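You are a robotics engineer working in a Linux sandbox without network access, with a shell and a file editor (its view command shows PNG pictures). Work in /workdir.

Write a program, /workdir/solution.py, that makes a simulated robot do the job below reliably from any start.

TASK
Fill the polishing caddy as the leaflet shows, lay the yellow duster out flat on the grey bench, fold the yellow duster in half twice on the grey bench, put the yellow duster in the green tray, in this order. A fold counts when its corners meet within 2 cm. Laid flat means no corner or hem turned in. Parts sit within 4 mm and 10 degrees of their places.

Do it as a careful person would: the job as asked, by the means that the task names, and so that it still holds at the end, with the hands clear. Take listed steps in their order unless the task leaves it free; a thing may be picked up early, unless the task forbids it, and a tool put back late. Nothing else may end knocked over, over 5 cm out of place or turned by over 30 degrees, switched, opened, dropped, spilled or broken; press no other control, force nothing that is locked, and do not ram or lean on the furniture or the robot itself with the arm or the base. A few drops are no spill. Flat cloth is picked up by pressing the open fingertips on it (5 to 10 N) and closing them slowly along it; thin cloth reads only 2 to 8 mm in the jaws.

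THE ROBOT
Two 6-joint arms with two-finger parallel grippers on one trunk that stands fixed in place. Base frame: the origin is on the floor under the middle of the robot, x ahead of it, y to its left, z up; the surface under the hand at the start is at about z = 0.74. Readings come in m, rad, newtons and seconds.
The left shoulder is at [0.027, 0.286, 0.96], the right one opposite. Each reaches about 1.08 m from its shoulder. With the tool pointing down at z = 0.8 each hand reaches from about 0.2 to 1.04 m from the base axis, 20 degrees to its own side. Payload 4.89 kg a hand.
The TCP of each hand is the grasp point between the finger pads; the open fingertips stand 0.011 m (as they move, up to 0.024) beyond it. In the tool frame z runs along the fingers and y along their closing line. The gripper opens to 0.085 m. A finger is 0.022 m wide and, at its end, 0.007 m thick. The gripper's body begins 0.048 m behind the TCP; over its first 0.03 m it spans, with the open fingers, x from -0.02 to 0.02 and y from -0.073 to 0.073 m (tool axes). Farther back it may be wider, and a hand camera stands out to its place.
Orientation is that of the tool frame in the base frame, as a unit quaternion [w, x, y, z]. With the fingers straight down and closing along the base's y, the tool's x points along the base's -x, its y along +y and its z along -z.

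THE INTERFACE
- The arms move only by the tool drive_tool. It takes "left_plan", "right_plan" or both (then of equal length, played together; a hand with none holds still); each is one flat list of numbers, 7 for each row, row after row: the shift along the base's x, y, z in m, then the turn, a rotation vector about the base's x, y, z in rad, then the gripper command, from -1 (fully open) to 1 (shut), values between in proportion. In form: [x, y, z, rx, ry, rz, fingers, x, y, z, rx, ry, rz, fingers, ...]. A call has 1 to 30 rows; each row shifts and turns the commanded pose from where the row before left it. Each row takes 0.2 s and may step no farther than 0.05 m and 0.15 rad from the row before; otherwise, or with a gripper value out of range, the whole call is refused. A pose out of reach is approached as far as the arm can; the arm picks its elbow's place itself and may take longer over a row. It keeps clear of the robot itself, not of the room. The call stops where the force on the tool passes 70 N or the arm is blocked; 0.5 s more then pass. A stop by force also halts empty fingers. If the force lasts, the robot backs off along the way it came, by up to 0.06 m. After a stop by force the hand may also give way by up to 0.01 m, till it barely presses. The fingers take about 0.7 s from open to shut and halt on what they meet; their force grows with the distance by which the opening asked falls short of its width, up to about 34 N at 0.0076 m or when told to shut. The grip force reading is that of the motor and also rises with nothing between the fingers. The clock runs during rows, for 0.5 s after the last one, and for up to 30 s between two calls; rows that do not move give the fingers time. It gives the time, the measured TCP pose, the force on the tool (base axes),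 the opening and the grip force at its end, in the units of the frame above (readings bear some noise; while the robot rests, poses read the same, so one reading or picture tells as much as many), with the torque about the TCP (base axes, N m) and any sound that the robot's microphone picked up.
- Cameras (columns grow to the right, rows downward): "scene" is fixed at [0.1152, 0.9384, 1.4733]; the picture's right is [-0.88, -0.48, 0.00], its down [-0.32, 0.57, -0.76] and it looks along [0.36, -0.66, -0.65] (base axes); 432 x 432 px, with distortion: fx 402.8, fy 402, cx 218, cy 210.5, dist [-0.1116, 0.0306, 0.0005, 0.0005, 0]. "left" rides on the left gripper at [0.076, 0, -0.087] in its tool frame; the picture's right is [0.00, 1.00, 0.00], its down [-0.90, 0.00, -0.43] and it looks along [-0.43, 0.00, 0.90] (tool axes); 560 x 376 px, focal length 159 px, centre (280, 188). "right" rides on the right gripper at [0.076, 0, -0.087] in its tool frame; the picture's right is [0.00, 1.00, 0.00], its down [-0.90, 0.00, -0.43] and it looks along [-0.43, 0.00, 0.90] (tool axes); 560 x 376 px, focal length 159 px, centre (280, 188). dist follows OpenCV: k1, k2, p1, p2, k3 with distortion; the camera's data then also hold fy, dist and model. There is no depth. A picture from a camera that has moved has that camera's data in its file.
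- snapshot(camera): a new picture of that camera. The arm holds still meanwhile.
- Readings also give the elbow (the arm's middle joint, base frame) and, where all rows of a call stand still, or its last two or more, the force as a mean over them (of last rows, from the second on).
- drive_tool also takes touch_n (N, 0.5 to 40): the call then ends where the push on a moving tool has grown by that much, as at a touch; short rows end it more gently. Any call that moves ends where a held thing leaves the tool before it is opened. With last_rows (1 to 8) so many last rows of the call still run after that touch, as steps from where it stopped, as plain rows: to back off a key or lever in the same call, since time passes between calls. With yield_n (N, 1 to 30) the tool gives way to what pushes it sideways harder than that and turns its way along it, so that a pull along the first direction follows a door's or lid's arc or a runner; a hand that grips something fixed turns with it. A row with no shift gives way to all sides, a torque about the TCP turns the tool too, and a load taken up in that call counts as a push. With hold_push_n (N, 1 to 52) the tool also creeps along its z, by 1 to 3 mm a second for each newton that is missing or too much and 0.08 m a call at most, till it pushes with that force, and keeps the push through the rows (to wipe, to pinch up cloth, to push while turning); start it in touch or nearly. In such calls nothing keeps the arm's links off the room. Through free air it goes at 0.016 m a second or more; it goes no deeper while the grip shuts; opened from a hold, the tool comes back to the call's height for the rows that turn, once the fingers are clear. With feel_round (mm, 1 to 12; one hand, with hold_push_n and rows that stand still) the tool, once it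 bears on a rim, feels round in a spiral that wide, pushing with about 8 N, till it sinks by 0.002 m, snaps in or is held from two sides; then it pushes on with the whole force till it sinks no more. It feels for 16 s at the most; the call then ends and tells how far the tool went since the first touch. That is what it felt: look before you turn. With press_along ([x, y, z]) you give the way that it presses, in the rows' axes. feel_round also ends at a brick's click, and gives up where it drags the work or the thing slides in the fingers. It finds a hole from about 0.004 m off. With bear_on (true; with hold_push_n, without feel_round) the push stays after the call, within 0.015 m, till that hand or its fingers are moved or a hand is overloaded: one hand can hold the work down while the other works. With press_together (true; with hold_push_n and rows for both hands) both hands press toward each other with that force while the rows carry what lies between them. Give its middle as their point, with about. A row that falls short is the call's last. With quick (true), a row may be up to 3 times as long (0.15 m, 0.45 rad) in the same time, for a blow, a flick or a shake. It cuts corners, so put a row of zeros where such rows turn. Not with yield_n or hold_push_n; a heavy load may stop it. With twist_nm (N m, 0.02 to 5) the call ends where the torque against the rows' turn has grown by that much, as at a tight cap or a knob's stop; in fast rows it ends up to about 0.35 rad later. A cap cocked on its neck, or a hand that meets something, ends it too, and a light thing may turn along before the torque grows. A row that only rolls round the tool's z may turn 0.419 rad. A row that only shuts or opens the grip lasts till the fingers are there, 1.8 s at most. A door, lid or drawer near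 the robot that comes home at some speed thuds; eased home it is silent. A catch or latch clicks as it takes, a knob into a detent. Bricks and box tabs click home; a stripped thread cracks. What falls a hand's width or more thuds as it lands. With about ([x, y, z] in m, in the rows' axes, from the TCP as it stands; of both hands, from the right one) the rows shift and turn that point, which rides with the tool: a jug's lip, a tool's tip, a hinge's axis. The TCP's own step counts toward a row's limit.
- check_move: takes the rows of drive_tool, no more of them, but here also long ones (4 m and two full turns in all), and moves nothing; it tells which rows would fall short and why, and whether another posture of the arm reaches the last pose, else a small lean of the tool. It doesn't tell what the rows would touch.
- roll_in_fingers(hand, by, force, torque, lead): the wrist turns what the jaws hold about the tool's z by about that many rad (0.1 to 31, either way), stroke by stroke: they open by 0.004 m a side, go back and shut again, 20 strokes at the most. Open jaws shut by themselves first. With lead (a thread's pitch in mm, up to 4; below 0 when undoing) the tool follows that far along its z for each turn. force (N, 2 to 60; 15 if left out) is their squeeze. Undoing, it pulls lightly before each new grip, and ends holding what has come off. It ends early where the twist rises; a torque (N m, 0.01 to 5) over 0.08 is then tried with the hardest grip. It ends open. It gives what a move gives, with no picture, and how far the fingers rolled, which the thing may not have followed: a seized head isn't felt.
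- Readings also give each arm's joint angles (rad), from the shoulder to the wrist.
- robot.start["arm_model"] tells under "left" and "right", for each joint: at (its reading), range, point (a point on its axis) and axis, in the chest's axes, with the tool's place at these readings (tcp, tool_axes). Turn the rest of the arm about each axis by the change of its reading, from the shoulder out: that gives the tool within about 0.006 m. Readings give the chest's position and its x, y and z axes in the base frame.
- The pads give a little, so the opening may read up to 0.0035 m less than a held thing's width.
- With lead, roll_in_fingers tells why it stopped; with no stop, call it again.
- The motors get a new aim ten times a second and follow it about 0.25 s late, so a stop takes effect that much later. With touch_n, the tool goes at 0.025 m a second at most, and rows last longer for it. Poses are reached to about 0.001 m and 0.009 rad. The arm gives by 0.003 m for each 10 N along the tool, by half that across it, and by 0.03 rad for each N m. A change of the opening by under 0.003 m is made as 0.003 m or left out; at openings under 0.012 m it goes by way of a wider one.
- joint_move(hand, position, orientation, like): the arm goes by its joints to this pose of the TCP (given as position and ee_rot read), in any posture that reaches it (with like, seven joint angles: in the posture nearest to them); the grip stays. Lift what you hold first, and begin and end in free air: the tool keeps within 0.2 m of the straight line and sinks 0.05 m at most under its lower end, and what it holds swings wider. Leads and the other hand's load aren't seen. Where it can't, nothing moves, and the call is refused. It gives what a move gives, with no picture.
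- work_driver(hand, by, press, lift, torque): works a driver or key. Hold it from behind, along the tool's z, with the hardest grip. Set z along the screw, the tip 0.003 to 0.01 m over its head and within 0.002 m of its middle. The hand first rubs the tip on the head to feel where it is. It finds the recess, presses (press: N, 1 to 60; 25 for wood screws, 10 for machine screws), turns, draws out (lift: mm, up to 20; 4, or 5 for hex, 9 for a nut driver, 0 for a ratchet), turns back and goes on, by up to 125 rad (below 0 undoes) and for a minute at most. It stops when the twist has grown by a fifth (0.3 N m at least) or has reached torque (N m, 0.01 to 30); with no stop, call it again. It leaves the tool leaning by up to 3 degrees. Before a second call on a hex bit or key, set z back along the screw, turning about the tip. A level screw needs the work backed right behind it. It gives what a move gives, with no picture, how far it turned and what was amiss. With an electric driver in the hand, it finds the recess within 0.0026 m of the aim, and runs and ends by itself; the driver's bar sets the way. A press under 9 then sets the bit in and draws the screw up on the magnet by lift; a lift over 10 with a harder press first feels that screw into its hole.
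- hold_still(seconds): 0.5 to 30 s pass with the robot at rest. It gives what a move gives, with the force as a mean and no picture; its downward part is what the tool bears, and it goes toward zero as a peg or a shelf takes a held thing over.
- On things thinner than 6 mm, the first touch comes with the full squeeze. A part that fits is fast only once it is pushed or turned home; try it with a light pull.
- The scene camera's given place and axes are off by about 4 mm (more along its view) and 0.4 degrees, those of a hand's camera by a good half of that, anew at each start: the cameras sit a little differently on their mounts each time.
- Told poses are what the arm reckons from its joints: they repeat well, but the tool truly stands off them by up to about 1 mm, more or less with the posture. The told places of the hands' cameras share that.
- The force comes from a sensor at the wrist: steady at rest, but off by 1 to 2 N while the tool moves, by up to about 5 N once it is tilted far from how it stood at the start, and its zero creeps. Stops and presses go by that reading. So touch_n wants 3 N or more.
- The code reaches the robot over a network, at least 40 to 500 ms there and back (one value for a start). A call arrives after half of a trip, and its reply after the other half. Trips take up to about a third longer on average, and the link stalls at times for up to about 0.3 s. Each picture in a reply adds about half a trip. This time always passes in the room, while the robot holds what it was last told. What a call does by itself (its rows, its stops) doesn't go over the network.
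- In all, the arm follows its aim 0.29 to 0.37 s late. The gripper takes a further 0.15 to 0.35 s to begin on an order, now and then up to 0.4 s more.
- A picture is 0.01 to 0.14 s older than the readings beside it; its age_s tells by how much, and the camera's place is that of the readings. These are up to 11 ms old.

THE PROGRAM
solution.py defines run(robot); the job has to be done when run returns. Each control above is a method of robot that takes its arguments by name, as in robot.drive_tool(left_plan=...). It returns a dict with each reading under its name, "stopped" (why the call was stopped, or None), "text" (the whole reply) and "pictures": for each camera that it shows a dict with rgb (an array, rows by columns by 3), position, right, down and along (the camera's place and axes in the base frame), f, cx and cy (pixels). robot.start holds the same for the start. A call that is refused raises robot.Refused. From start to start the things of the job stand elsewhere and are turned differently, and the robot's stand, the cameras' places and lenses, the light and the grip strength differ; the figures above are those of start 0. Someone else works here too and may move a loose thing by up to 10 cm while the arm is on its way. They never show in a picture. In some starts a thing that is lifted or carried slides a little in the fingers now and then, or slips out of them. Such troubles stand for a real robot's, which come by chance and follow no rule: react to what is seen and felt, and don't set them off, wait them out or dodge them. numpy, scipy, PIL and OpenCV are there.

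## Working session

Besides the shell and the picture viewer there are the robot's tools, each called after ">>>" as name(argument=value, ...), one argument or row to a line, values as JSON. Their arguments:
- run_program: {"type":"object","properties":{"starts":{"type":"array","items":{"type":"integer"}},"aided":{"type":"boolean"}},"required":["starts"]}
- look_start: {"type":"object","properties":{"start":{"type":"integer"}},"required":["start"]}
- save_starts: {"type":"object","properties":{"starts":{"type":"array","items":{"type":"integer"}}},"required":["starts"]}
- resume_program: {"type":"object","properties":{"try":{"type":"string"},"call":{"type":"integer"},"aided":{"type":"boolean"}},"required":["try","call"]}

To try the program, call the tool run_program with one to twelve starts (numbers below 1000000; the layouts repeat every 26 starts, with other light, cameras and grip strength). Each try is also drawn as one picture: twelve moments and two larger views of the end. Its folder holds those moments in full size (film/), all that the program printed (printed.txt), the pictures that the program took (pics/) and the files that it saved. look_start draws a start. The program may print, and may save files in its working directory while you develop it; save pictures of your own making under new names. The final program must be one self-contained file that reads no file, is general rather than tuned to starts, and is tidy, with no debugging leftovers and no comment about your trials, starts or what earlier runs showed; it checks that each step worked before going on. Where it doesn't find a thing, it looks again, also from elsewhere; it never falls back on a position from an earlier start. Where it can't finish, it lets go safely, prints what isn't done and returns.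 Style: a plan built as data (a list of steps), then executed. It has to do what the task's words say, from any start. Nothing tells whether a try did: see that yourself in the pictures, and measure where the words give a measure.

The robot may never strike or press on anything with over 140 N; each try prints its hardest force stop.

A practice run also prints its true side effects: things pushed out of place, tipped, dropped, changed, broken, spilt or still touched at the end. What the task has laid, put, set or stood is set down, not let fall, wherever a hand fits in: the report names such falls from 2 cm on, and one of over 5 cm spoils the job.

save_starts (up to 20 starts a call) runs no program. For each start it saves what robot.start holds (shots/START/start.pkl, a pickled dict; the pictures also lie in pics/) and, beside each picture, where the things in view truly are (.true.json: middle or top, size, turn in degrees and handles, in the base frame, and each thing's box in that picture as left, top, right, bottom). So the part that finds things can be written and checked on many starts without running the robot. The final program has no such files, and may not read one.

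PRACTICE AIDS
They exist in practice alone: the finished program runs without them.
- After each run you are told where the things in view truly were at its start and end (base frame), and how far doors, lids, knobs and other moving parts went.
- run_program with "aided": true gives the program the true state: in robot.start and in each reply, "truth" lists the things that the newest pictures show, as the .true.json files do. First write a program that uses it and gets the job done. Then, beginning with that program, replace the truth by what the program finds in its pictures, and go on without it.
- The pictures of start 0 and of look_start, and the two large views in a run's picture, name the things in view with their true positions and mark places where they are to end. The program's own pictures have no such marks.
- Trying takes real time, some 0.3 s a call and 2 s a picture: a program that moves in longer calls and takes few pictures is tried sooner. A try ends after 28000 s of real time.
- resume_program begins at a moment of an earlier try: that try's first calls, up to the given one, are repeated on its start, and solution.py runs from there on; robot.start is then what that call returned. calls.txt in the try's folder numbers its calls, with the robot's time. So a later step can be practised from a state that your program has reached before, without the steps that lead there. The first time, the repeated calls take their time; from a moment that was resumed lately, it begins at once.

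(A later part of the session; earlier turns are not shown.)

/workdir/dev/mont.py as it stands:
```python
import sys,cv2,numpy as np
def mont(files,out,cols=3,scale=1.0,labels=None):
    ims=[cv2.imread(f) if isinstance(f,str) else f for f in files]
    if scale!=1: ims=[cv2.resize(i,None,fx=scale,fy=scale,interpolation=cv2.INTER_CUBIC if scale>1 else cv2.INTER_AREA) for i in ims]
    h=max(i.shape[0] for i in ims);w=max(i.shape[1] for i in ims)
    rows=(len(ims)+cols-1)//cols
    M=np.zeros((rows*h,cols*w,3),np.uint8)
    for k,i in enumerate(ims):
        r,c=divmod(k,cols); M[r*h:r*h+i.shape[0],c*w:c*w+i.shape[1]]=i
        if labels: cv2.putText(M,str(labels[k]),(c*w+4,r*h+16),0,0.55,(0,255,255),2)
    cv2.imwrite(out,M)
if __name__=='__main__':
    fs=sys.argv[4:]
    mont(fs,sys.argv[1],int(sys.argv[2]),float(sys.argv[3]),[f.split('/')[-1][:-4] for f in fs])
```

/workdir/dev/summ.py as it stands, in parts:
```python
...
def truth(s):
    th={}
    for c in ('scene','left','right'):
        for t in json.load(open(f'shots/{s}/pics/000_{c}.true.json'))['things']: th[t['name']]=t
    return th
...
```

>>> run_program(
  starts=[0],
  aided=true,
)

```text
start 0: the program ran to its end; ended at 23 s after 18 calls; force stops 0; side effects: duster is still touched; picture: runs/005_start0/film.png
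truly, at the start (base frame, m): green wax tin middle [0.573, -0.024, 0.767], turned 94.0 degrees; steel wool roll middle [0.454, -0.105, 0.773], turned 47.0 degrees; red touch-up pot middle [0.496, -0.189, 0.769], turned -54.0 degrees; cream touch-up pot middle [0.58, -0.095, 0.769], turned -169.0 degrees; blue polish bottle middle [0.522, -0.119, 0.797], turned -61.0 degrees; orange oil bottle middle [0.592, -0.148, 0.795], turned -45.0 degrees; round dusting brush middle [0.56, -0.21, 0.801], turned -90.0 degrees; yellow duster middle [0.647, 0.205, 0.757], its own corners [[0.722, 0.246, 0.741], [0.747, 0.159, 0.746], [0.585, 0.23, 0.742], [0.57, 0.266, 0.741]], 26% lying open; grey bench top [0.795, 0.2, 0.74], turned -90.0 degrees; duster tray top [0.566, 0.535, 0.744], turned -76.0 degrees; caddy board middle [0.605, -0.13, 0.751], turned -90.0 degrees; polishing caddy middle [0.69, -0.13, 0.761], turned -90.0 degrees
truly, at the end (base frame, m): green wax tin middle [0.573, -0.024, 0.767], turned 94.0 degrees; steel wool roll middle [0.454, -0.105, 0.773], turned 47.0 degrees; red touch-up pot middle [0.496, -0.189, 0.769], turned -54.0 degrees; cream touch-up pot middle [0.58, -0.095, 0.769], turned -169.0 degrees; blue polish bottle middle [0.522, -0.119, 0.797], turned -61.0 degrees; orange oil bottle middle [0.592, -0.148, 0.795], turned -45.0 degrees; round dusting brush middle [0.56, -0.21, 0.801], turned -90.0 degrees; yellow duster middle [0.61, 0.198, 1.004], its own corners [[0.636, 0.199, 0.929], [0.624, 0.237, 1.172], [0.621, 0.194, 0.93], [0.592, 0.169, 0.808]], 16% lying open; grey bench top [0.795, 0.2, 0.74], turned -90.0 degrees; duster tray top [0.566, 0.535, 0.744], turned -76.0 degrees; polishing caddy middle [0.69, -0.13, 0.761], turned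 -90.0 degrees; caddy board middle [0.605, -0.13, 0.751], turned -90.0 degrees; caddy leaflet middle [0.952, 0.099, 0.873], turned -87.0 degrees
 0.933], [0.574, 0.271, 0.814]], 'lies_open': 0.15}
t=18.6 right p=[0.6197, -0.0501, 1.0198] F=[0.0, -6.8, -0.5] gap=0.0853 gf=0.1 stop=None 77.62964010238647 {'name': 'yellow duster', 'centre': [0.594, 0.234, 1.011], 'corners': [[0.527, 0.193, 0.924], [0.641, 0.202, 0.936], [0.674, 0.253, 0.891], [0.531, 0.288, 0.876]], 'top_z': 1.201, 'own_corners': [[0.539, 0.185, 0.961], [0.638, 0.214, 1.174], [0.604, 0.225, 0.933], [0.59, 0.271, 0.813]], 'lies_open': 0.14}
{'name': 'yellow duster', 'centre': [0.594, 0.233, 1.011], 'corners': [[0.527, 0.193, 0.924], [0.641, 0.202, 0.936], [0.675, 0.253, 0.891], [0.532, 0.288, 0.876]], 'top_z': 1.201, 'own_corners': [[0.539, 0.185, 0.961], [0.638, 0.214, 1.174], [0.604, 0.225, 0.933], [0.591, 0.27, 0.812]], 'lies_open': 0.15}
{'name': 'yellow duster', 'centre': [0.595, 0.233, 1.011], 'corners': [[0.527, 0.193, 0.925], [0.653, 0.21, 0.931], [0.676, 0.251, 0.891], [0.534, 0.288, 0.875]], 'top_z': 1.201, 'own_corners': [[0.538, 0.185, 0.961], [0.638, 0.214, 1.174], [0.604, 0.225, 0.933], [0.593, 0.269, 0.813]], 'lies_open': 0.15}
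t=21.0 left p=[0.6198, 0.2202, 1.1999] F=[-0.1, -0.3, 0.0] gap=0.0023 gf=33.9 stop=None 88.57054924964905 {'name': 'yellow duster', 'centre': [0.6, 0.212, 1.005], 'corners': [[0.555, 0.147, 0.871], [0.644, 0.131, 0.927], [0.643, 0.282, 0.918], [0.566, 0.295, 0.885]], 'top_z': 1.2, 'own_corners': [[0.623, 0.192, 0.928], [0.636, 0.227, 1.172], [0.607, 0.197, 0.931], [0.571, 0.207, 0.808]], 'lies_open': 0.16}
{'name': 'yellow duster', 'centre': [0.6, 0.212, 1.005], 'corners': [[0.556, 0.147, 0.871], [0.644, 0.129, 0.928], [0.631, 0.292, 0.914], [0.566, 0.295, 0.885]], 'top_z': 1.2, 'own_corners': [[0.622, 0.189, 0.929], [0.636, 0.227, 1.172], [0.606, 0.194, 0.932], [0.573, 0.208, 0.808]], 'lies_open': 0.16}
t=23.2 left p=[0.62, 0.2202, 1.1997] F=[-0.2, 0.1, -0.3] gap=0.0023 gf=33.6 stop=None 98.97411036491394 {'name': 'yellow duster', 'centre': [0.61, 0.199, 1.004], 'corners': [[0.537, 0.256, 0.893], [0.608, 0.114, 0.872], [0.691, 0.157, 0.924], [0.6, 0.281, 0.918]], 'top_z': 1.2, 'own_corners': [[0.635, 0.198, 0.929], [0.624, 0.237, 1.172], [0.62, 0.194, 0.93], [0.593, 0.174, 0.808]], 'lies_open': 0.16}
{'name': 'yellow duster', 'centre': [0.61, 0.198, 1.004], 'corners': [[0.538, 0.255, 0.893], [0.609, 0.113, 0.872], [0.691, 0.157, 0.924], [0.6, 0.281, 0.918]], 'top_z': 1.2, 'own_corners': [[0.636, 0.198, 0.929], [0.624, 0.237, 1.172], [0.62, 0.194, 0.93], [0.593, 0.171, 0.808]], 'lies_open': 0.16}
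```

```bash
cd /workdir; cut -c1-200 runs/005_start0/printed.txt | grep -v "^right_\|^chest\|elbow"| head -40; python3 dev/mont.py view/a.png 3 1 $(ls runs/005_start0/pics/*.png | tail -n +4)
```

```text
{'name': 'yellow duster', 'centre': [0.647, 0.205, 0.757], 'corners': [[0.535, 0.223, 0.755], [0.609, 0.12, 0.751], [0.747, 0.159, 0.746], [0.737, 0.255, 0.774]], 'top_z': 0.806, 'own_corners': [[0.72
t=2.2 left p=[0.7289, 0.1669, 0.8307] F=[0.0, 0.2, -0.3] gap=0.0408 gf=0.1 stop=None 2.6186680793762207 {'name': 'yellow duster', 'centre': [0.647, 0.205, 0.757], 'corners': [[0.535, 0.223, 0.755], [0
stopped stopped in row 1 (left hand): the force on the tool changed by as much as was asked; the commanded pose now lies on the row's line, as far along as the tool got
t=5.1 left p=[0.7293, 0.1672, 0.763] F=[-0.6, -0.4, 2.0] gap=0.0408 gf=0.2 stop=stopped in row 1 (left hand): the force on the tool changed by as much as was asked; the commanded pose now lies on the 
left_position: [0.7293, 0.1672, 0.763]
left_ee_rot: [-0.001, 0.214, 0.977, -0.002]
left_wrist_force: [-0.6, -0.4, 2.0]
left_torque: [0.06, -0.05, 0.01]
left_finger_gap: 0.0408
left_grasp_force: 0.2
left_joint angles: [0.171, 0.794, 0.0, 1.477, 2.269, 1.566, -0.26]
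left joints allow a turn about the tool's z of: [2.793, -3.316]
stopped in row 1 (left hand): the force on the tool changed by as much as was asked; the commanded pose now lies on the row's line, as far along as the tool got
t=9.9 left p=[0.7296, 0.1675, 0.7644] F=[-1.4, 0.0, 6.5] gap=0.0023 gf=33.7 stop=None 32.761226654052734 {'name': 'yellow duster', 'centre': [0.648, 0.203, 0.757], 'corners': [[0.576, 0.278, 0.745], [
t=12.0 left p=[0.6778, 0.2172, 0.8967] F=[0.1, 0.1, -0.1] gap=0.0023 gf=33.7 stop=None 45.39672565460205 {'name': 'yellow duster', 'centre': [0.636, 0.22, 0.784], 'corners': [[0.524, 0.212, 0.755], [0
{'name': 'yellow duster', 'centre': [0.636, 0.219, 0.784], 'corners': [[0.524, 0.212, 0.755], [0.605, 0.136, 0.793], [0.745, 0.25, 0.755], [0.722, 0.289, 0.762]], 'top_z': 0.897, 'own_corners': [[0.72
t=15.0 left p=[0.6198, 0.2203, 1.2008] F=[0.0, 0.1, -0.4] gap=0.0023 gf=33.8 stop=None 62.771822929382324 {'name': 'yellow duster', 'centre': [0.588, 0.235, 1.011], 'corners': [[0.516, 0.203, 0.926], 
{'name': 'yellow duster', 'centre': [0.588, 0.236, 1.011], 'corners': [[0.517, 0.202, 0.926], [0.618, 0.187, 0.927], [0.662, 0.249, 0.888], [0.522, 0.298, 0.88]], 'top_z': 1.201, 'own_corners': [[0.53
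t=18.6 right p=[0.6197, -0.0501, 1.0198] F=[0.0, -6.8, -0.5] gap=0.0853 gf=0.1 stop=None 77.62964010238647 {'name': 'yellow duster', 'centre': [0.594, 0.234, 1.011], 'corners': [[0.527, 0.193, 0.924],
{'name': 'yellow duster', 'centre': [0.594, 0.233, 1.011], 'corners': [[0.527, 0.193, 0.924], [0.641, 0.202, 0.936], [0.675, 0.253, 0.891], [0.532, 0.288, 0.876]], 'top_z': 1.201, 'own_corners': [[0.5
{'name': 'yellow duster', 'centre': [0.595, 0.233, 1.011], 'corners': [[0.527, 0.193, 0.925], [0.653, 0.21, 0.931], [0.676, 0.251, 0.891], [0.534, 0.288, 0.875]], 'top_z': 1.201, 'own_corners': [[0.53
t=21.0 left p=[0.6198, 0.2202, 1.1999] F=[-0.1, -0.3, 0.0] gap=0.0023 gf=33.9 stop=None 88.57054924964905 {'name': 'yellow duster', 'centre': [0.6, 0.212, 1.005], 'corners': [[0.555, 0.147, 0.871], [0
{'name': 'yellow duster', 'centre': [0.6, 0.212, 1.005], 'corners': [[0.556, 0.147, 0.871], [0.644, 0.129, 0.928], [0.631, 0.292, 0.914], [0.566, 0.295, 0.885]], 'top_z': 1.2, 'own_corners': [[0.622, 
t=23.2 left p=[0.62, 0.2202, 1.1997] F=[-0.2, 0.1, -0.3] gap=0.0023 gf=33.6 stop=None 98.97411036491394 {'name': 'yellow duster', 'centre': [0.61, 0.199, 1.004], 'corners': [[0.537, 0.256, 0.893], [0.
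{'name': 'yellow duster', 'centre': [0.61, 0.198, 1.004], 'corners': [[0.538, 0.255, 0.893], [0.609, 0.113, 0.872], [0.691, 0.157, 0.924], [0.6, 0.281, 0.918]], 'top_z': 1.2, 'own_corners': [[0.636, 0
```

View /workdir/view/a.png

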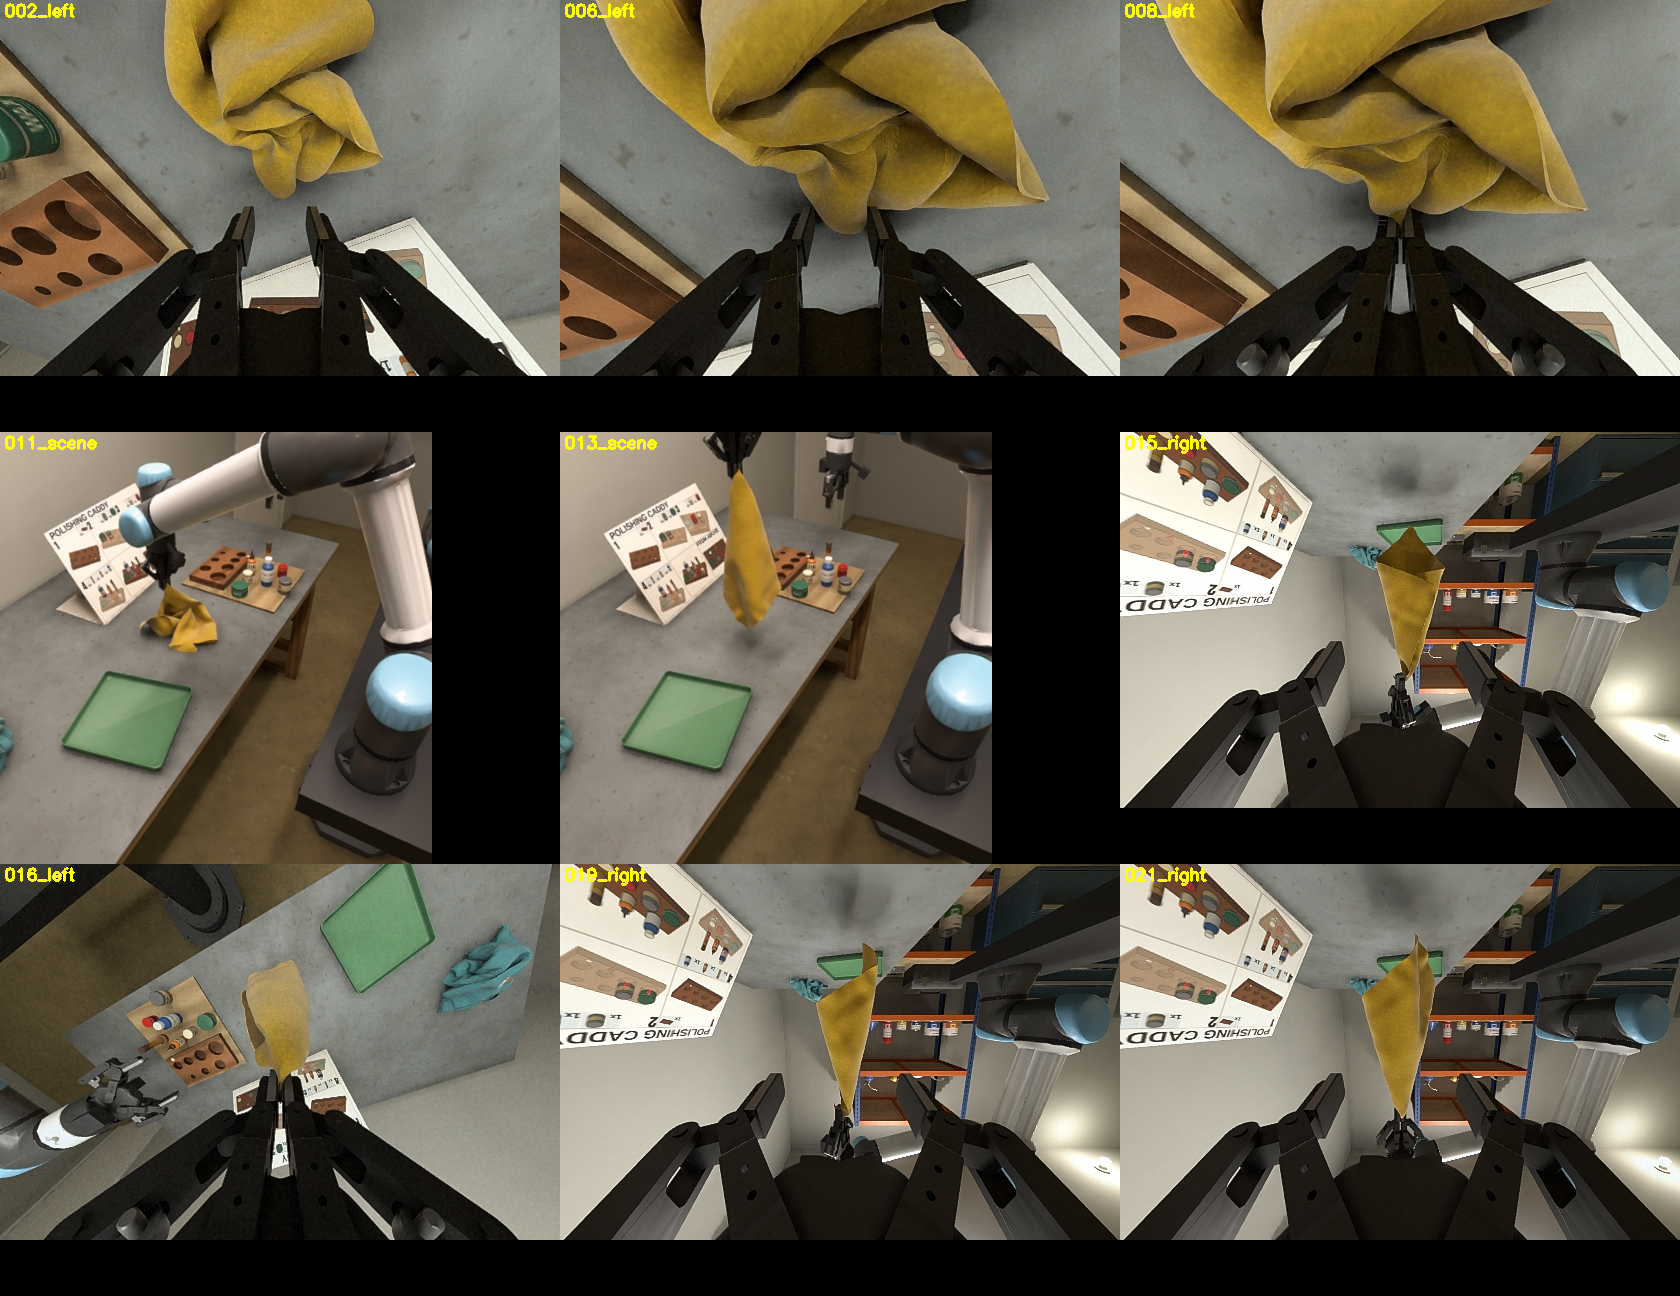

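```bash
mkdir -p /workdir/src; cd /workdir; cat > src/p0_core.py <<'E'
import math

import cv2
import numpy as np
from scipy import ndimage, optimize
from scipy.spatial.transform import Rotation

DOWN = np.array([[-1.0, 0, 0], [0, 1, 0], [0, 0, -1]])
UP = np.array([0.0, 0, 1])
FULL_GAP = 0.085
HANDS = ("left", "right")


def turn(axis, angle):
    return Rotation.from_rotvec(unit(axis) * angle).as_matrix()


def unit(v):
    v = np.asarray(v, float)
    return v / max(np.linalg.norm(v), 1e-12)


def at(xy, z):
    return np.array([xy[0], xy[1], z], float)


def heading(angle):
    return np.array([math.cos(angle), math.sin(angle)])


def wrap(angle, period=2 * math.pi):
    return (angle + period / 2) % period - period / 2


def tool(yaw=0.0, pitch=0.0):
    """Fingers down, turned by yaw; a positive pitch swings the fingertips away from the camera's side."""
    return turn(UP, yaw) @ turn([0, 1, 0], -pitch) @ DOWN


def tip_reach(gap):
    """How far the fingertips stand beyond the TCP at this opening."""
    sine = min(gap, FULL_GAP) / 2 / 0.0573 - 0.093
    return 0.011 + 0.0573 * (math.sqrt(1 - sine * sine) - 0.761)


class View:
    """One picture with its camera."""

    def __init__(self, data):
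        self.rgb = np.asarray(data["rgb"])
        self.place = np.array(data["position"], float)
        self.axes = np.array([data["right"], data["down"], data["along"]], float)
        self.focal = np.array([data["f"], data.get("fy", data["f"])], float)
        self.centre = np.array([data["cx"], data["cy"]], float) - 0.5
        self.dist = np.array(data.get("dist", np.zeros(5)), float)

    def project(self, points):
        q = (np.asarray(points, float) - self.place) @ self.axes.T
        n = q[..., :2] / np.maximum(q[..., 2:], 1e-4)
        if self.dist.any():
            r2 = np.minimum((n ** 2).sum(-1, keepdims=True), 1.0)
            n = n * (1 + self.dist[0] * r2 + self.dist[1] * r2 ** 2)
        return n * self.focal + self.centre

    def rays(self, pixels):
        n = seen = (np.asarray(pixels, float) - self.centre) / self.focal
        if self.dist.any():
            for _ in range(6):
                r2 = (n ** 2).sum(-1, keepdims=True)
                n = seen / (1 + self.dist[0] * r2 + self.dist[1] * r2 ** 2)
        return np.concatenate([n, np.ones_like(n[..., :1])], -1) @ self.axes

    def on_plane(self, pixels, z):
        d = self.rays(pixels)
        return self.place + d * ((z - self.place[2]) / np.minimum(d[..., 2:], -1e-6))

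    def sample(self, image, points, fill=0):
        px = self.project(points).astype(np.float32)
        return cv2.remap(image, px[..., 0], px[..., 1], cv2.INTER_LINEAR, borderValue=fill)


class Grid:
    """A map of a part of the bench: rows run along x, columns along y."""

    def __init__(self, low, high, cell):
        self.low, self.cell = np.array(low, float), cell
        self.shape = tuple(int(round(n)) + 1 for n in (np.array(high) - self.low) / cell)
        self.xy = self.low + np.moveaxis(np.indices(self.shape), 0, -1) * cell

    def points(self, z):
        return np.dstack([self.xy, np.full(self.shape, z)])

    def place(self, row_column):
        return self.low + np.asarray(row_column) * self.cell

    def index(self, xy):
        return (np.asarray(xy)[..., :2] - self.low) / self.cell


class Arms:
    """Moves the hands along paths of poses and keeps the newest readings."""

    def __init__(self, robot):
        self.robot = robot
        self.state = robot.start
        self.asked = {}
        for h in HANDS:
            self.asked[h] = 0.0 if self.state[h + "_grasp_force"] > 10 else self.gap(h)

    def place(self, hand):
        return np.array(self.state[hand + "_position"], float)

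    def axes(self, hand):
        w, x, y, z = self.state[hand + "_ee_rot"]
        return Rotation.from_quat([x, y, z, w]).as_matrix()

    def gap(self, hand):
        return self.state[hand + "_finger_gap"]

    def force(self, hand):
        return np.array(self.state[hand + "_wrist_force"], float)

    def look(self, camera):
        self.state = self.robot.snapshot(camera=camera)
        return View(self.state["pictures"][camera])

    def rows(self, paths, step, spin):
        """Rows that take each hand through its waypoints (place, axes, opening; None keeps it), in step."""
        now = {h: (self.place(h), self.axes(h), self.asked[h]) for h in paths}
        rows = {h: [] for h in paths}
        for waypoints in zip(*paths.values()):
            legs = {}
            for h, waypoint in zip(paths, waypoints):
                goal = [old if new is None else new for old, new in zip(now[h], (*waypoint, None, None))]
                legs[h] = (np.asarray(goal[0]) - now[h][0], Rotation.from_matrix(goal[1] @ now[h][1].T).as_rotvec())
                now[h] = (np.asarray(goal[0], float), goal[1], goal[2])
            n = max(1, *(math.ceil(max(np.linalg.norm(s) / step, np.linalg.norm(r) / spin)) for s, r in legs.values()))
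            for h, (shift, rotation) in legs.items():
                grip = float(np.clip(1 - 2 * now[h][2] / FULL_GAP, -1, 1))
                rows[h] += [[*map(float, shift / n), *map(float, rotation / n), grip]] * n
        return rows

    def follow(self, paths, step=0.048, spin=0.145, **options):
        """Drives the paths; False where the robot stopped on the way."""
        rows = self.rows(paths, step, spin)
        for first in range(0, len(next(iter(rows.values()))), 30):
            part = {h: r[first:first + 30] for h, r in rows.items()}
            self.state = self.robot.drive_tool(**{h + "_plan": sum(r, []) for h, r in part.items()}, **options)
            for h, r in part.items():
                self.asked[h] = (1 - r[-1][6]) * FULL_GAP / 2
            if self.state["stopped"]:
                return False
        return True

    def go(self, hand, *waypoints, **options):
        return self.follow({hand: waypoints}, **options)
E
cat > dev/devlog.py <<'E'

# ---------------------------------------------------------------- dev only
import json as _json, time as _time, pickle as _pickle
class Spy:
    """Logs calls, and keeps pictures with their truth."""
    def __init__(s, robot):
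        s.r = robot; s.start = robot.start; s.Refused = robot.Refused; s.n = 0; s.t0 = _time.time(); s.last = robot.start; s.k = 0
        s.log = open('log.txt', 'w')
    def __getattr__(s, name):
        f = getattr(s.r, name)
        def call(**kw):
            r = f(**kw); s.n += 1
            if name == 'check_move': return r
            s.last = r
            o = {k: (len(v) // 7 if k.endswith('_plan') else v) for k, v in kw.items()}
            hs = [h for h in ('left', 'right') if h + '_plan' in kw or kw.get('hand') == h]
            line = f"#{s.n} t={r['time']} real={_time.time()-s.t0:.0f} {name} {o} " + ' '.join(f"{h}:p={r[h+'_position']} F={r[h+'_wrist_force']} gap={r[h+'_finger_gap']} gf={r[h+'_grasp_force']}" for h in hs)
            if r.get('stopped'): line += ' STOP ' + r['stopped'][:110]
            extra = [l for l in r['text'].split('\n') if not l.startswith(('left', 'right', 'chest', 'time', 'taken', 'stopped in'))]
            if extra: line += ' TEXT ' + ' | '.join(extra)[:300]
            if name == 'snapshot':
                s.k += 1
                _pickle.dump({k: v for k, v in r.items()}, open(f'snap{s.k:03d}_{kw["camera"]}.pkl', 'wb'))
                line += f' snap{s.k:03d}'
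                d = s.thing('yellow duster')
                if d and s.cloth: line += f" open={d['lies_open']} top={d['top_z']} own={d['own_corners']}"
            s.log.write(line + '\n'); s.log.flush()
            return r
        return call
    cloth = True
    def thing(s, name):
        for t in s.last.get('truth') or []:
            if t['name'] == name: return t
    def note(s, *a):
        s.log.write('   ' + ' '.join(str(np.round(x, 4).tolist()) if isinstance(x, (np.ndarray, float)) else str(x) for x in a) + '\n'); s.log.flush()
E
cat > dev/exp2.py <<'E'
def pinch(a, hands, gap, push=7):
    path=[(None,None,gap)]+[(None,None,g) for g in np.linspace(gap,0,6)[1:]]+[(None,None,0.)]*2
    a.follow({h:path for h in hands},hold_push_n=push)
def run(robot):
    robot=Spy(robot); a=Arms(robot)
    T={t['name']:t for t in robot.start['truth']}
    bx,by=T['caddy board']['centre'][:2]; front=bx-0.205; ym=by+0.165+0.16
    c=np.array(T['yellow duster']['centre'])
    a.follow({'left':[(at(c,0.86),DOWN,0.05),(at(c,0.79),)],'right':[(at([0.5,by-0.1],1.05),DOWN),(None,)]})
    a.go('left',(at(c,0.76),),touch_n=4)
    pinch(a,['left'],0.05)
    a.go('left',(at(c,0.95),),(at([front+0.06,ym],1.12),))
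    a.look('scene')
    d=robot.thing('yellow duster')
    low=min(p[2] for p in d['own_corners']) if d else 0.82
    Lh=1.12-low
    a.go('left',(at([front+0.06,ym],0.75+Lh),),(at([front+0.06+Lh*0.55,ym],0.74+Lh*0.45),),(at([front+0.31,ym],0.80),),step=0.03)
    a.go('left',(None,None,0.06),(None,),(None,),(at([front+0.23,ym],0.98),))
    a.look('left')
    d=robot.thing('yellow duster'); own=np.array(d['own_corners']); k=np.argmin(own[:,0]); p=own[k]; u=unit((np.array(d['centre'])-p)[:2])
    q=p[:2]+u*0.022; R=tool(math.atan2(u[1],u[0]))
    a.go('left',(at(q,0.84),R,0.04),(at(q,0.775),))
    a.go('left',(at(q,0.755),),touch_n=4)
    pinch(a,['left'],0.04)
    a.go('left',(at(q+u*0.1,0.95),),(at([front+0.04,ym],1.17),DOWN))
    a.look('scene')
    Lh=0.41
    a.go('left',(at([front+0.04,ym],0.745+Lh),),(at([front+0.04+Lh*0.5,ym],0.74+Lh*0.5),),(at([front+0.33,ym],0.85),),step=0.03)
    a.go('left',(None,None,0.06),(None,),(None,),(at([front+0.23,ym],0.98),))
    a.look('left')
E
cat src/p0_core.py dev/devlog.py dev/exp2.py > solution.py
```

```text
(no output)
```

>>> run_program(
  starts=[1,7,11,24],
  aided=true,
)

```text
start 1: the program crashed; ended at 11 s after 5 calls; force stops 0; side effects: duster is still touched; picture: runs/006_start1/film.png
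truly, at the start (base frame, m): green wax tin middle [0.544, -0.029, 0.767], turned 176.0 degrees; steel wool roll middle [0.498, -0.155, 0.773], turned 41.0 degrees; red touch-up pot middle [0.495, -0.223, 0.769], turned 45.0 degrees; cream touch-up pot middle [0.56, -0.245, 0.769], turned 127.0 degrees; blue polish bottle middle [0.61, -0.05, 0.797], turned -90.0 degrees; orange oil bottle middle [0.581, -0.167, 0.795], turned -157.0 degrees; round dusting brush middle [0.61, -0.21, 0.801], turned -90.0 degrees; yellow duster middle [0.641, 0.199, 0.758], its own corners [[0.705, 0.241, 0.741], [0.737, 0.153, 0.741], [0.605, 0.224, 0.758], [0.604, 0.304, 0.741]], 26% lying open; grey bench top [0.845, 0.2, 0.74], turned -90.0 degrees; duster tray top [0.616, 0.511, 0.744], turned -101.0 degrees; polishing caddy middle [0.74, -0.13, 0.761], turned -90.0 degrees; caddy board middle [0.655, -0.13, 0.751], turned -90.0 degrees; green tray middle [0.616, 0.511, 0.751], turned -101.0 degrees; caddy leaflet middle [0.89, 0.311, 0.873], turned -93.0 degrees
truly, at the end (base frame, m): green wax tin middle [0.544, -0.029, 0.767], turned 176.0 degrees; steel wool roll middle [0.498, -0.155, 0.773], turned 41.0 degrees; red touch-up pot middle [0.495, -0.223, 0.769], turned 45.0 degrees; cream touch-up pot middle [0.56, -0.245, 0.769], turned 127.0 degrees; blue polish bottle middle [0.61, -0.05, 0.797], turned -90.0 degrees; orange oil bottle middle [0.581, -0.167, 0.795], turned -157.0 degrees; round dusting brush middle [0.61, -0.21, 0.801], turned -90.0 degrees; yellow duster middle [0.504, 0.193, 1.043], its own corners [[0.527, 0.252, 1.006], [0.58, 0.193, 0.909], [0.451, 0.247, 0.956], [0.491, 0.202, 0.998]], 15% lying open; grey bench top [0.845, 0.2, 0.74], turned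 -90.0 degrees; duster tray top [0.616, 0.511, 0.744], turned -101.0 degrees; caddy board middle [0.655, -0.13, 0.751], turned -90.0 degrees; polishing caddy middle [0.74, -0.13, 0.761], turned -90.0 degrees
Traceback (most recent call last):
  File "solution.py", line 204, in run
    a.look('scene')
    ~~~~~~^^^^^^^^^
  File "solution.py", line 124, in look
    self.state = self.robot.snapshot(camera=camera)
                 ~~~~~~~~~~~~~~~~~~~^^^^^^^^^^^^^^^
  File "solution.py", line 173, in call
    line = f"#{s.n} t={r['time']} real={_time.time()-s.t0:.0f} {name} {o} " + ' '.join(f"{h}:p={r[h+'_position']} F={r[h+'_wrist_force']} gap={r[h+'_finger_gap']} gf={r[h+'_grasp_force']}" for h in hs)
                       ~^^^^^^^^
KeyError: 'time'

start 7: the program crashed; ended at 16 s after 5 calls; force stops 0; side effects: duster is still touched; picture: runs/006_start7/film.png
truly, at the start (base frame, m): green wax tin middle [0.477, -0.035, 0.767], turned -90.0 degrees; steel wool roll middle [0.441, -0.164, 0.773], turned -25.0 degrees; red touch-up pot middle [0.505, -0.184, 0.769], turned 127.0 degrees; cream touch-up pot middle [0.509, -0.244, 0.769], turned -94.0 degrees; blue polish bottle middle [0.54, -0.031, 0.797], turned 6.0 degrees; orange oil bottle middle [0.596, -0.126, 0.795], turned -176.0 degrees; round dusting brush middle [0.56, -0.21, 0.801], turned -90.0 degrees; yellow duster middle [0.657, 0.194, 0.764], its own corners [[0.693, 0.245, 0.741], [0.755, 0.183, 0.741], [0.636, 0.222, 0.801], [0.613, 0.282, 0.741]], 19% lying open; grey bench top [0.795, 0.2, 0.74], turned -90.0 degrees; duster tray top [0.664, 0.532, 0.744], turned -73.0 degrees; caddy board middle [0.605, -0.13, 0.751], turned -90.0 degrees; polishing caddy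 middle [0.69, -0.13, 0.761], turned -90.0 degrees; caddy leaflet middle [0.922, 0.084, 0.873], turned -88.0 degrees
truly, at the end (base frame, m): green wax tin middle [0.477, -0.035, 0.767], turned -90.0 degrees; steel wool roll middle [0.441, -0.164, 0.773], turned -25.0 degrees; red touch-up pot middle [0.505, -0.184, 0.769], turned 127.0 degrees; cream touch-up pot middle [0.509, -0.244, 0.769], turned -94.0 degrees; blue polish bottle middle [0.54, -0.031, 0.797], turned 6.0 degrees; orange oil bottle middle [0.596, -0.126, 0.795], turned -176.0 degrees; round dusting brush middle [0.56, -0.21, 0.801], turned -90.0 degrees; yellow duster middle [0.455, 0.189, 1.026], its own corners [[0.531, 0.154, 1.026], [0.434, 0.175, 0.845], [0.44, 0.206, 1.12], [0.43, 0.221, 0.984]], 11% lying open; grey bench top [0.795, 0.2, 0.74], turned -90.0 degrees; duster tray top [0.664, 0.532, 0.744], turned -73.0 degrees; caddy board middle [0.605, -0.13, 0.751], turned -90.0 degrees; polishing caddy middle [0.69, -0.13, 0.761], turned -90.0 degrees
Traceback (most recent call last):
  File "solution.py", line 204, in run
    a.look('scene')
    ~~~~~~^^^^^^^^^
  File "solution.py", line 124, in look
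    self.state = self.robot.snapshot(camera=camera)
                 ~~~~~~~~~~~~~~~~~~~^^^^^^^^^^^^^^^
  File "solution.py", line 173, in call
    line = f"#{s.n} t={r['time']} real={_time.time()-s.t0:.0f} {name} {o} " + ' '.join(f"{h}:p={r[h+'_position']} F={r[h+'_wrist_force']} gap={r[h+'_finger_gap']} gf={r[h+'_grasp_force']}" for h in hs)
                       ~^^^^^^^^
KeyError: 'time'

start 11: the program crashed; ended at 10 s after 5 calls; force stops 0; side effects: duster is still touched; picture: runs/006_start11/film.png
truly, at the start (base frame, m): green wax tin middle [0.564, -0.113, 0.767], turned 115.0 degrees; steel wool roll middle [0.527, -0.213, 0.773], turned -90.0 degrees; red touch-up pot middle [0.505, -0.281, 0.769], turned 140.0 degrees; cream touch-up pot middle [0.5, -0.404, 0.756], turned -1.0 degrees; blue polish bottle middle [0.635, -0.171, 0.797], turned -71.0 degrees; orange oil bottle middle [0.572, -0.361, 0.795], turned 58.0 degrees; round dusting brush middle [0.61, -0.31, 0.801], turned -90.0 degrees; yellow duster middle [0.645, 0.101, 0.762], its own corners [[0.706, 0.128, 0.744], [0.728, 0.044, 0.742], [0.65, 0.128, 0.789], [0.571, 0.176, 0.746]], 20% lying open; grey bench top [0.845, 0.1, 0.74], turned -90.0 degrees; duster tray top [0.655, 0.464, 0.744], turned -92.0 degrees; caddy board middle [0.655, -0.23, 0.751], turned -90.0 degrees; polishing caddy middle [0.74, -0.23, 0.761], turned -90.0 degrees
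truly, at the end (base frame, m): green wax tin middle [0.564, -0.113, 0.767], turned 115.0 degrees; steel wool roll middle [0.527, -0.213, 0.773], turned -90.0 degrees; red touch-up pot middle [0.505, -0.281, 0.769], turned 140.0 degrees; cream touch-up pot middle [0.5, -0.404, 0.756], turned -1.0 degrees; blue polish bottle middle [0.635, -0.171, 0.797], turned -71.0 degrees; orange oil bottle middle [0.572, -0.361, 0.795], turned 58.0 degrees; round dusting brush middle [0.61, -0.31, 0.801], turned -90.0 degrees; yellow duster middle [0.493, 0.086, 1.03], its own corners [[0.566, 0.054, 0.97], [0.432, 0.052, 0.878], [0.525, 0.096, 1.099], [0.48, 0.155, 1.006]], 11% lying open; grey bench top [0.845, 0.1, 0.74], turned -90.0 degrees; duster tray top [0.655, 0.464, 0.744], turned -92.0 degrees; caddy board middle [0.655, -0.23, 0.751], turned -90.0 degrees; polishing caddy middle [0.74, -0.23, 0.761], turned -90.0 degrees
Traceback (most recent call last):
  File "solution.py", line 204, in run
    a.look('scene')
    ~~~~~~^^^^^^^^^
  File "solution.py", line 124, in look
    self.state = self.robot.snapshot(camera=camera)
                 ~~~~~~~~~~~~~~~~~~~^^^^^^^^^^^^^^^
  File "solution.py", line 173, in call
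    line = f"#{s.n} t={r['time']} real={_time.time()-s.t0:.0f} {name} {o} " + ' '.join(f"{h}:p={r[h+'_position']} F={r[h+'_wrist_force']} gap={r[h+'_finger_gap']} gf={r[h+'_grasp_force']}" for h in hs)
                       ~^^^^^^^^
KeyError: 'time'

start 24: the program crashed; ended at 11 s after 5 calls; force stops 0; side effects: duster is still touched; picture: runs/006_start24/film.png
truly, at the start (base frame, m): green wax tin middle [0.522, -0.045, 0.767], turned -72.0 degrees; steel wool roll middle [0.477, -0.113, 0.773], turned -90.0 degrees; red touch-up pot middle [0.447, -0.208, 0.769], turned -118.0 degrees; cream touch-up pot middle [0.495, -0.308, 0.756], turned -3.0 degrees; blue polish bottle middle [0.542, -0.114, 0.797], turned -170.0 degrees; orange oil bottle middle [0.497, -0.178, 0.795], turned -97.0 degrees; round dusting brush middle [0.56, -0.21, 0.801], turned -90.0 degrees; yellow duster middle [0.536, 0.174, 0.761], its own corners [[0.587, 0.218, 0.741], [0.634, 0.13, 0.741], [0.504, 0.206, 0.788], [0.512, 0.245, 0.741]], 22% lying open; grey bench top [0.795, 0.2, 0.74], turned -90.0 degrees; duster tray top [0.551, 0.547, 0.744], turned -90.0 degrees; caddy leaflet middle [0.854, 0.294, 0.873], turned -87.0 degrees; caddy board middle [0.605, -0.13, 0.751], turned -90.0 degrees; polishing caddy middle [0.69, -0.13, 0.761], turned -90.0 degrees
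truly, at the end (base frame, m): green wax tin middle [0.522, -0.045, 0.767], turned -72.0 degrees; steel wool roll middle [0.477, -0.113, 0.773], turned -90.0 degrees; red touch-up pot middle [0.447, -0.208, 0.769], turned -118.0 degrees; cream touch-up pot middle [0.495, -0.308, 0.756], turned -3.0 degrees; blue polish bottle middle [0.542, -0.114, 0.797], turned -170.0 degrees; orange oil bottle middle [0.497, -0.178, 0.795], turned -97.0 degrees; round dusting brush middle [0.56, -0.21, 0.801], turned -90.0 degrees; yellow duster middle [0.439, 0.193, 1.0], its own corners [[0.416, 0.253, 0.869], [0.421, 0.145, 0.841], [0.437, 0.21, 1.101], [0.403, 0.213, 0.976]], 11% lying open; grey bench top [0.795, 0.2, 0.74], turned -90.0 degrees; duster tray top [0.551, 0.547, 0.744], turned -90.0 degrees; caddy board middle [0.605, -0.13, 0.751], turned -90.0 degrees; polishing caddy middle [0.69, -0.13, 0.761], turned -90.0 degrees
Traceback (most recent call last):
  File "solution.py", line 204, in run
    a.look('scene')
    ~~~~~~^^^^^^^^^
  File "solution.py", line 124, in look
    self.state = self.robot.snapshot(camera=camera)
                 ~~~~~~~~~~~~~~~~~~~^^^^^^^^^^^^^^^
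  File "solution.py", line 173, in call
    line = f"#{s.n} t={r['time']} real={_time.time()-s.t0:.0f} {name} {o} " + ' '.join(f"{h}:p={r[h+'_position']} F={r[h+'_wrist_force']} gap={r[h+'_finger_gap']} gf={r[h+'_grasp_force']}" for h in hs)
                       ~^^^^^^^^
KeyError: 'time'
```

```bash
cd /workdir; ls runs; cat runs/*_start1/log.txt | cut -c1-260; for d in runs/00[6-9]*; do tail -1 $d/log.txt | cut -c1-60; done
```

```text
003_start7
004_start7
005_start0
006_start1
006_start11
006_start24
006_start7
#1 t=2.2 real=4 drive_tool {'left_plan': 7, 'right_plan': 7} left:p=[0.641, 0.1994, 0.7905] F=[0.1, 0.0, 0.4] gap=0.0503 gf=0.0 right:p=[0.4994, -0.2305, 1.0499] F=[-0.3, 0.1, -0.5] gap=0.085 gf=0.1
#2 t=4.4 real=13 drive_tool {'left_plan': 1, 'touch_n': 4} left:p=[0.6416, 0.1989, 0.7662] F=[-0.7, 0.1, 1.8] gap=0.0503 gf=0.7 STOP stopped in row 1 (left hand): the force on the tool changed by as much as was asked; the commanded pose now li
#3 t=8.3 real=36 drive_tool {'left_plan': 8, 'hold_push_n': 7} left:p=[0.6418, 0.1983, 0.7693] F=[-1.4, 0.2, 7.1] gap=0.0094 gf=27.5
#4 t=10.9 real=51 drive_tool {'left_plan': 9} left:p=[0.5088, 0.1961, 1.1166] F=[-0.1, 0.3, -0.5] gap=0.0074 gf=22.0
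#4 t=10.9 real=51 drive_tool {'left_plan': 9} left:p=[0.5088
#4 t=9.9 real=50 drive_tool {'left_plan': 9} left:p=[0.51, 0
#4 t=10.8 real=53 drive_tool {'left_plan': 8} left:p=[0.4589
#4 t=15.6 real=86 drive_tool {'left_plan': 10} left:p=[0.459
```

>>> run_program(
  starts=[1,11,24],
  aided=true,
)

```text
start 1: the program ran to its end; ended at 37 s after 16 calls; force stops 0; side effects: none; picture: runs/007_start1/film.png
truly, at the start (base frame, m): green wax tin middle [0.544, -0.029, 0.767], turned 176.0 degrees; steel wool roll middle [0.498, -0.155, 0.773], turned 41.0 degrees; red touch-up pot middle [0.495, -0.223, 0.769], turned 45.0 degrees; cream touch-up pot middle [0.56, -0.245, 0.769], turned 127.0 degrees; blue polish bottle middle [0.61, -0.05, 0.797], turned -90.0 degrees; orange oil bottle middle [0.581, -0.167, 0.795], turned -157.0 degrees; round dusting brush middle [0.61, -0.21, 0.801], turned -90.0 degrees; yellow duster middle [0.641, 0.199, 0.758], its own corners [[0.705, 0.241, 0.741], [0.737, 0.153, 0.741], [0.605, 0.224, 0.758], [0.604, 0.304, 0.741]], 26% lying open; grey bench top [0.845, 0.2, 0.74], turned -90.0 degrees; duster tray top [0.616, 0.511, 0.744], turned -101.0 degrees; polishing caddy middle [0.74, -0.13, 0.761], turned -90.0 degrees; caddy board middle [0.655, -0.13, 0.751], turned -90.0 degrees; green tray middle [0.616, 0.511, 0.751], turned -101.0 degrees; caddy leaflet middle [0.89, 0.311, 0.873], turned -93.0 degrees
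truly, at the end (base frame, m): green wax tin middle [0.544, -0.029, 0.767], turned 176.0 degrees; steel wool roll middle [0.498, -0.155, 0.773], turned 41.0 degrees; red touch-up pot middle [0.495, -0.223, 0.769], turned 45.0 degrees; cream touch-up pot middle [0.56, -0.245, 0.769], turned 127.0 degrees; blue polish bottle middle [0.61, -0.05, 0.797], turned -90.0 degrees; orange oil bottle middle [0.581, -0.167, 0.795], turned -157.0 degrees; round dusting brush middle [0.61, -0.21, 0.801], turned -90.0 degrees; yellow duster middle [0.652, 0.206, 0.759], its own corners [[0.454, 0.212, 0.741], [0.659, 0.155, 0.741], [0.817, 0.152, 0.823], [0.655, 0.162, 0.741]], 31% lying open; grey bench top [0.845, 0.2, 0.74], turned -90.0 degrees; duster tray top [0.616, 0.511, 0.744], turned -101.0 degrees; caddy leaflet middle [0.89, 0.311, 0.873], turned -93.0 degrees; caddy board middle [0.655, -0.13, 0.751], turned -90.0 degrees; polishing caddy middle [0.74, -0.13, 0.761], turned -90.0 degrees; green tray middle [0.616, 0.511, 0.751], turned -101.0 degrees

start 11: the program ran to its end; ended at 34 s after 16 calls; force stops 0; side effects: none; picture: runs/007_start11/film.png
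truly, at the start (base frame, m): green wax tin middle [0.564, -0.113, 0.767], turned 115.0 degrees; steel wool roll middle [0.527, -0.213, 0.773], turned -90.0 degrees; red touch-up pot middle [0.505, -0.281, 0.769], turned 140.0 degrees; cream touch-up pot middle [0.5, -0.404, 0.756], turned -1.0 degrees; blue polish bottle middle [0.635, -0.171, 0.797], turned -71.0 degrees; orange oil bottle middle [0.572, -0.361, 0.795], turned 58.0 degrees; round dusting brush middle [0.61, -0.31, 0.801], turned -90.0 degrees; yellow duster middle [0.645, 0.101, 0.762], its own corners [[0.706, 0.128, 0.744], [0.728, 0.044, 0.742], [0.65, 0.128, 0.789], [0.571, 0.176, 0.746]], 20% lying open; grey bench top [0.845, 0.1, 0.74], turned -90.0 degrees; duster tray top [0.655, 0.464, 0.744], turned -92.0 degrees; caddy board middle [0.655, -0.23, 0.751], turned -90.0 degrees; polishing caddy middle [0.74, -0.23, 0.761], turned -90.0 degrees
truly, at the end (base frame, m): green wax tin middle [0.564, -0.113, 0.767], turned 115.0 degrees; steel wool roll middle [0.527, -0.213, 0.773], turned -90.0 degrees; red touch-up pot middle [0.505, -0.281, 0.769], turned 140.0 degrees; cream touch-up pot middle [0.5, -0.404, 0.756], turned -1.0 degrees; blue polish bottle middle [0.635, -0.171, 0.797], turned -71.0 degrees; orange oil bottle middle [0.572, -0.361, 0.795], turned 58.0 degrees; round dusting brush middle [0.61, -0.31, 0.801], turned -90.0 degrees; yellow duster middle [0.675, 0.13, 0.753], its own corners [[0.567, 0.051, 0.743], [0.84, 0.103, 0.755], [0.616, 0.085, 0.741], [0.535, 0.122, 0.742]], 35% lying open; grey bench top [0.845, 0.1, 0.74], turned -90.0 degrees; duster tray top [0.655, 0.464, 0.744], turned -92.0 degrees; caddy leaflet middle [0.986, 0.111, 0.873], turned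 -104.0 degrees; caddy board middle [0.655, -0.23, 0.751], turned -90.0 degrees; polishing caddy middle [0.74, -0.23, 0.761], turned -90.0 degrees; green tray middle [0.655, 0.464, 0.751], turned -92.0 degrees

start 24: the program ran to its end; ended at 42 s after 16 calls; force stops 0; side effects: none; picture: runs/007_start24/film.png
truly, at the start (base frame, m): green wax tin middle [0.522, -0.045, 0.767], turned -72.0 degrees; steel wool roll middle [0.477, -0.113, 0.773], turned -90.0 degrees; red touch-up pot middle [0.447, -0.208, 0.769], turned -118.0 degrees; cream touch-up pot middle [0.495, -0.308, 0.756], turned -3.0 degrees; blue polish bottle middle [0.542, -0.114, 0.797], turned -170.0 degrees; orange oil bottle middle [0.497, -0.178, 0.795], turned -97.0 degrees; round dusting brush middle [0.56, -0.21, 0.801], turned -90.0 degrees; yellow duster middle [0.536, 0.174, 0.761], its own corners [[0.587, 0.218, 0.741], [0.634, 0.13, 0.741], [0.504, 0.206, 0.788], [0.512, 0.245, 0.741]], 22% lying open; grey bench top [0.795, 0.2, 0.74], turned -90.0 degrees; duster tray top [0.551, 0.547, 0.744], turned -90.0 degrees; caddy leaflet middle [0.854, 0.294, 0.873], turned -87.0 degrees; caddy board middle [0.605, -0.13, 0.751], turned -90.0 degrees; polishing caddy middle [0.69, -0.13, 0.761], turned -90.0 degrees
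truly, at the end (base frame, m): green wax tin middle [0.522, -0.045, 0.767], turned -72.0 degrees; steel wool roll middle [0.477, -0.113, 0.773], turned -90.0 degrees; red touch-up pot middle [0.447, -0.208, 0.769], turned -118.0 degrees; cream touch-up pot middle [0.495, -0.308, 0.756], turned -3.0 degrees; blue polish bottle middle [0.542, -0.114, 0.797], turned -170.0 degrees; orange oil bottle middle [0.497, -0.178, 0.795], turned -97.0 degrees; round dusting brush middle [0.56, -0.21, 0.801], turned -90.0 degrees; yellow duster middle [0.678, 0.208, 0.756], its own corners [[0.576, 0.173, 0.764], [0.714, 0.168, 0.768], [0.591, 0.146, 0.741], [0.538, 0.206, 0.741]], 28% lying open; grey bench top [0.795, 0.2, 0.74], turned -90.0 degrees; duster tray top [0.551, 0.547, 0.744], turned -90.0 degrees; caddy leaflet middle [0.854, 0.294, 0.873], turned -87.0 degrees; caddy board middle [0.605, -0.13, 0.751], turned -90.0 degrees; polishing caddy middle [0.69, -0.13, 0.761], turned -90.0 degrees; green tray middle [0.551, 0.547, 0.751], turned -90.0 degrees
```

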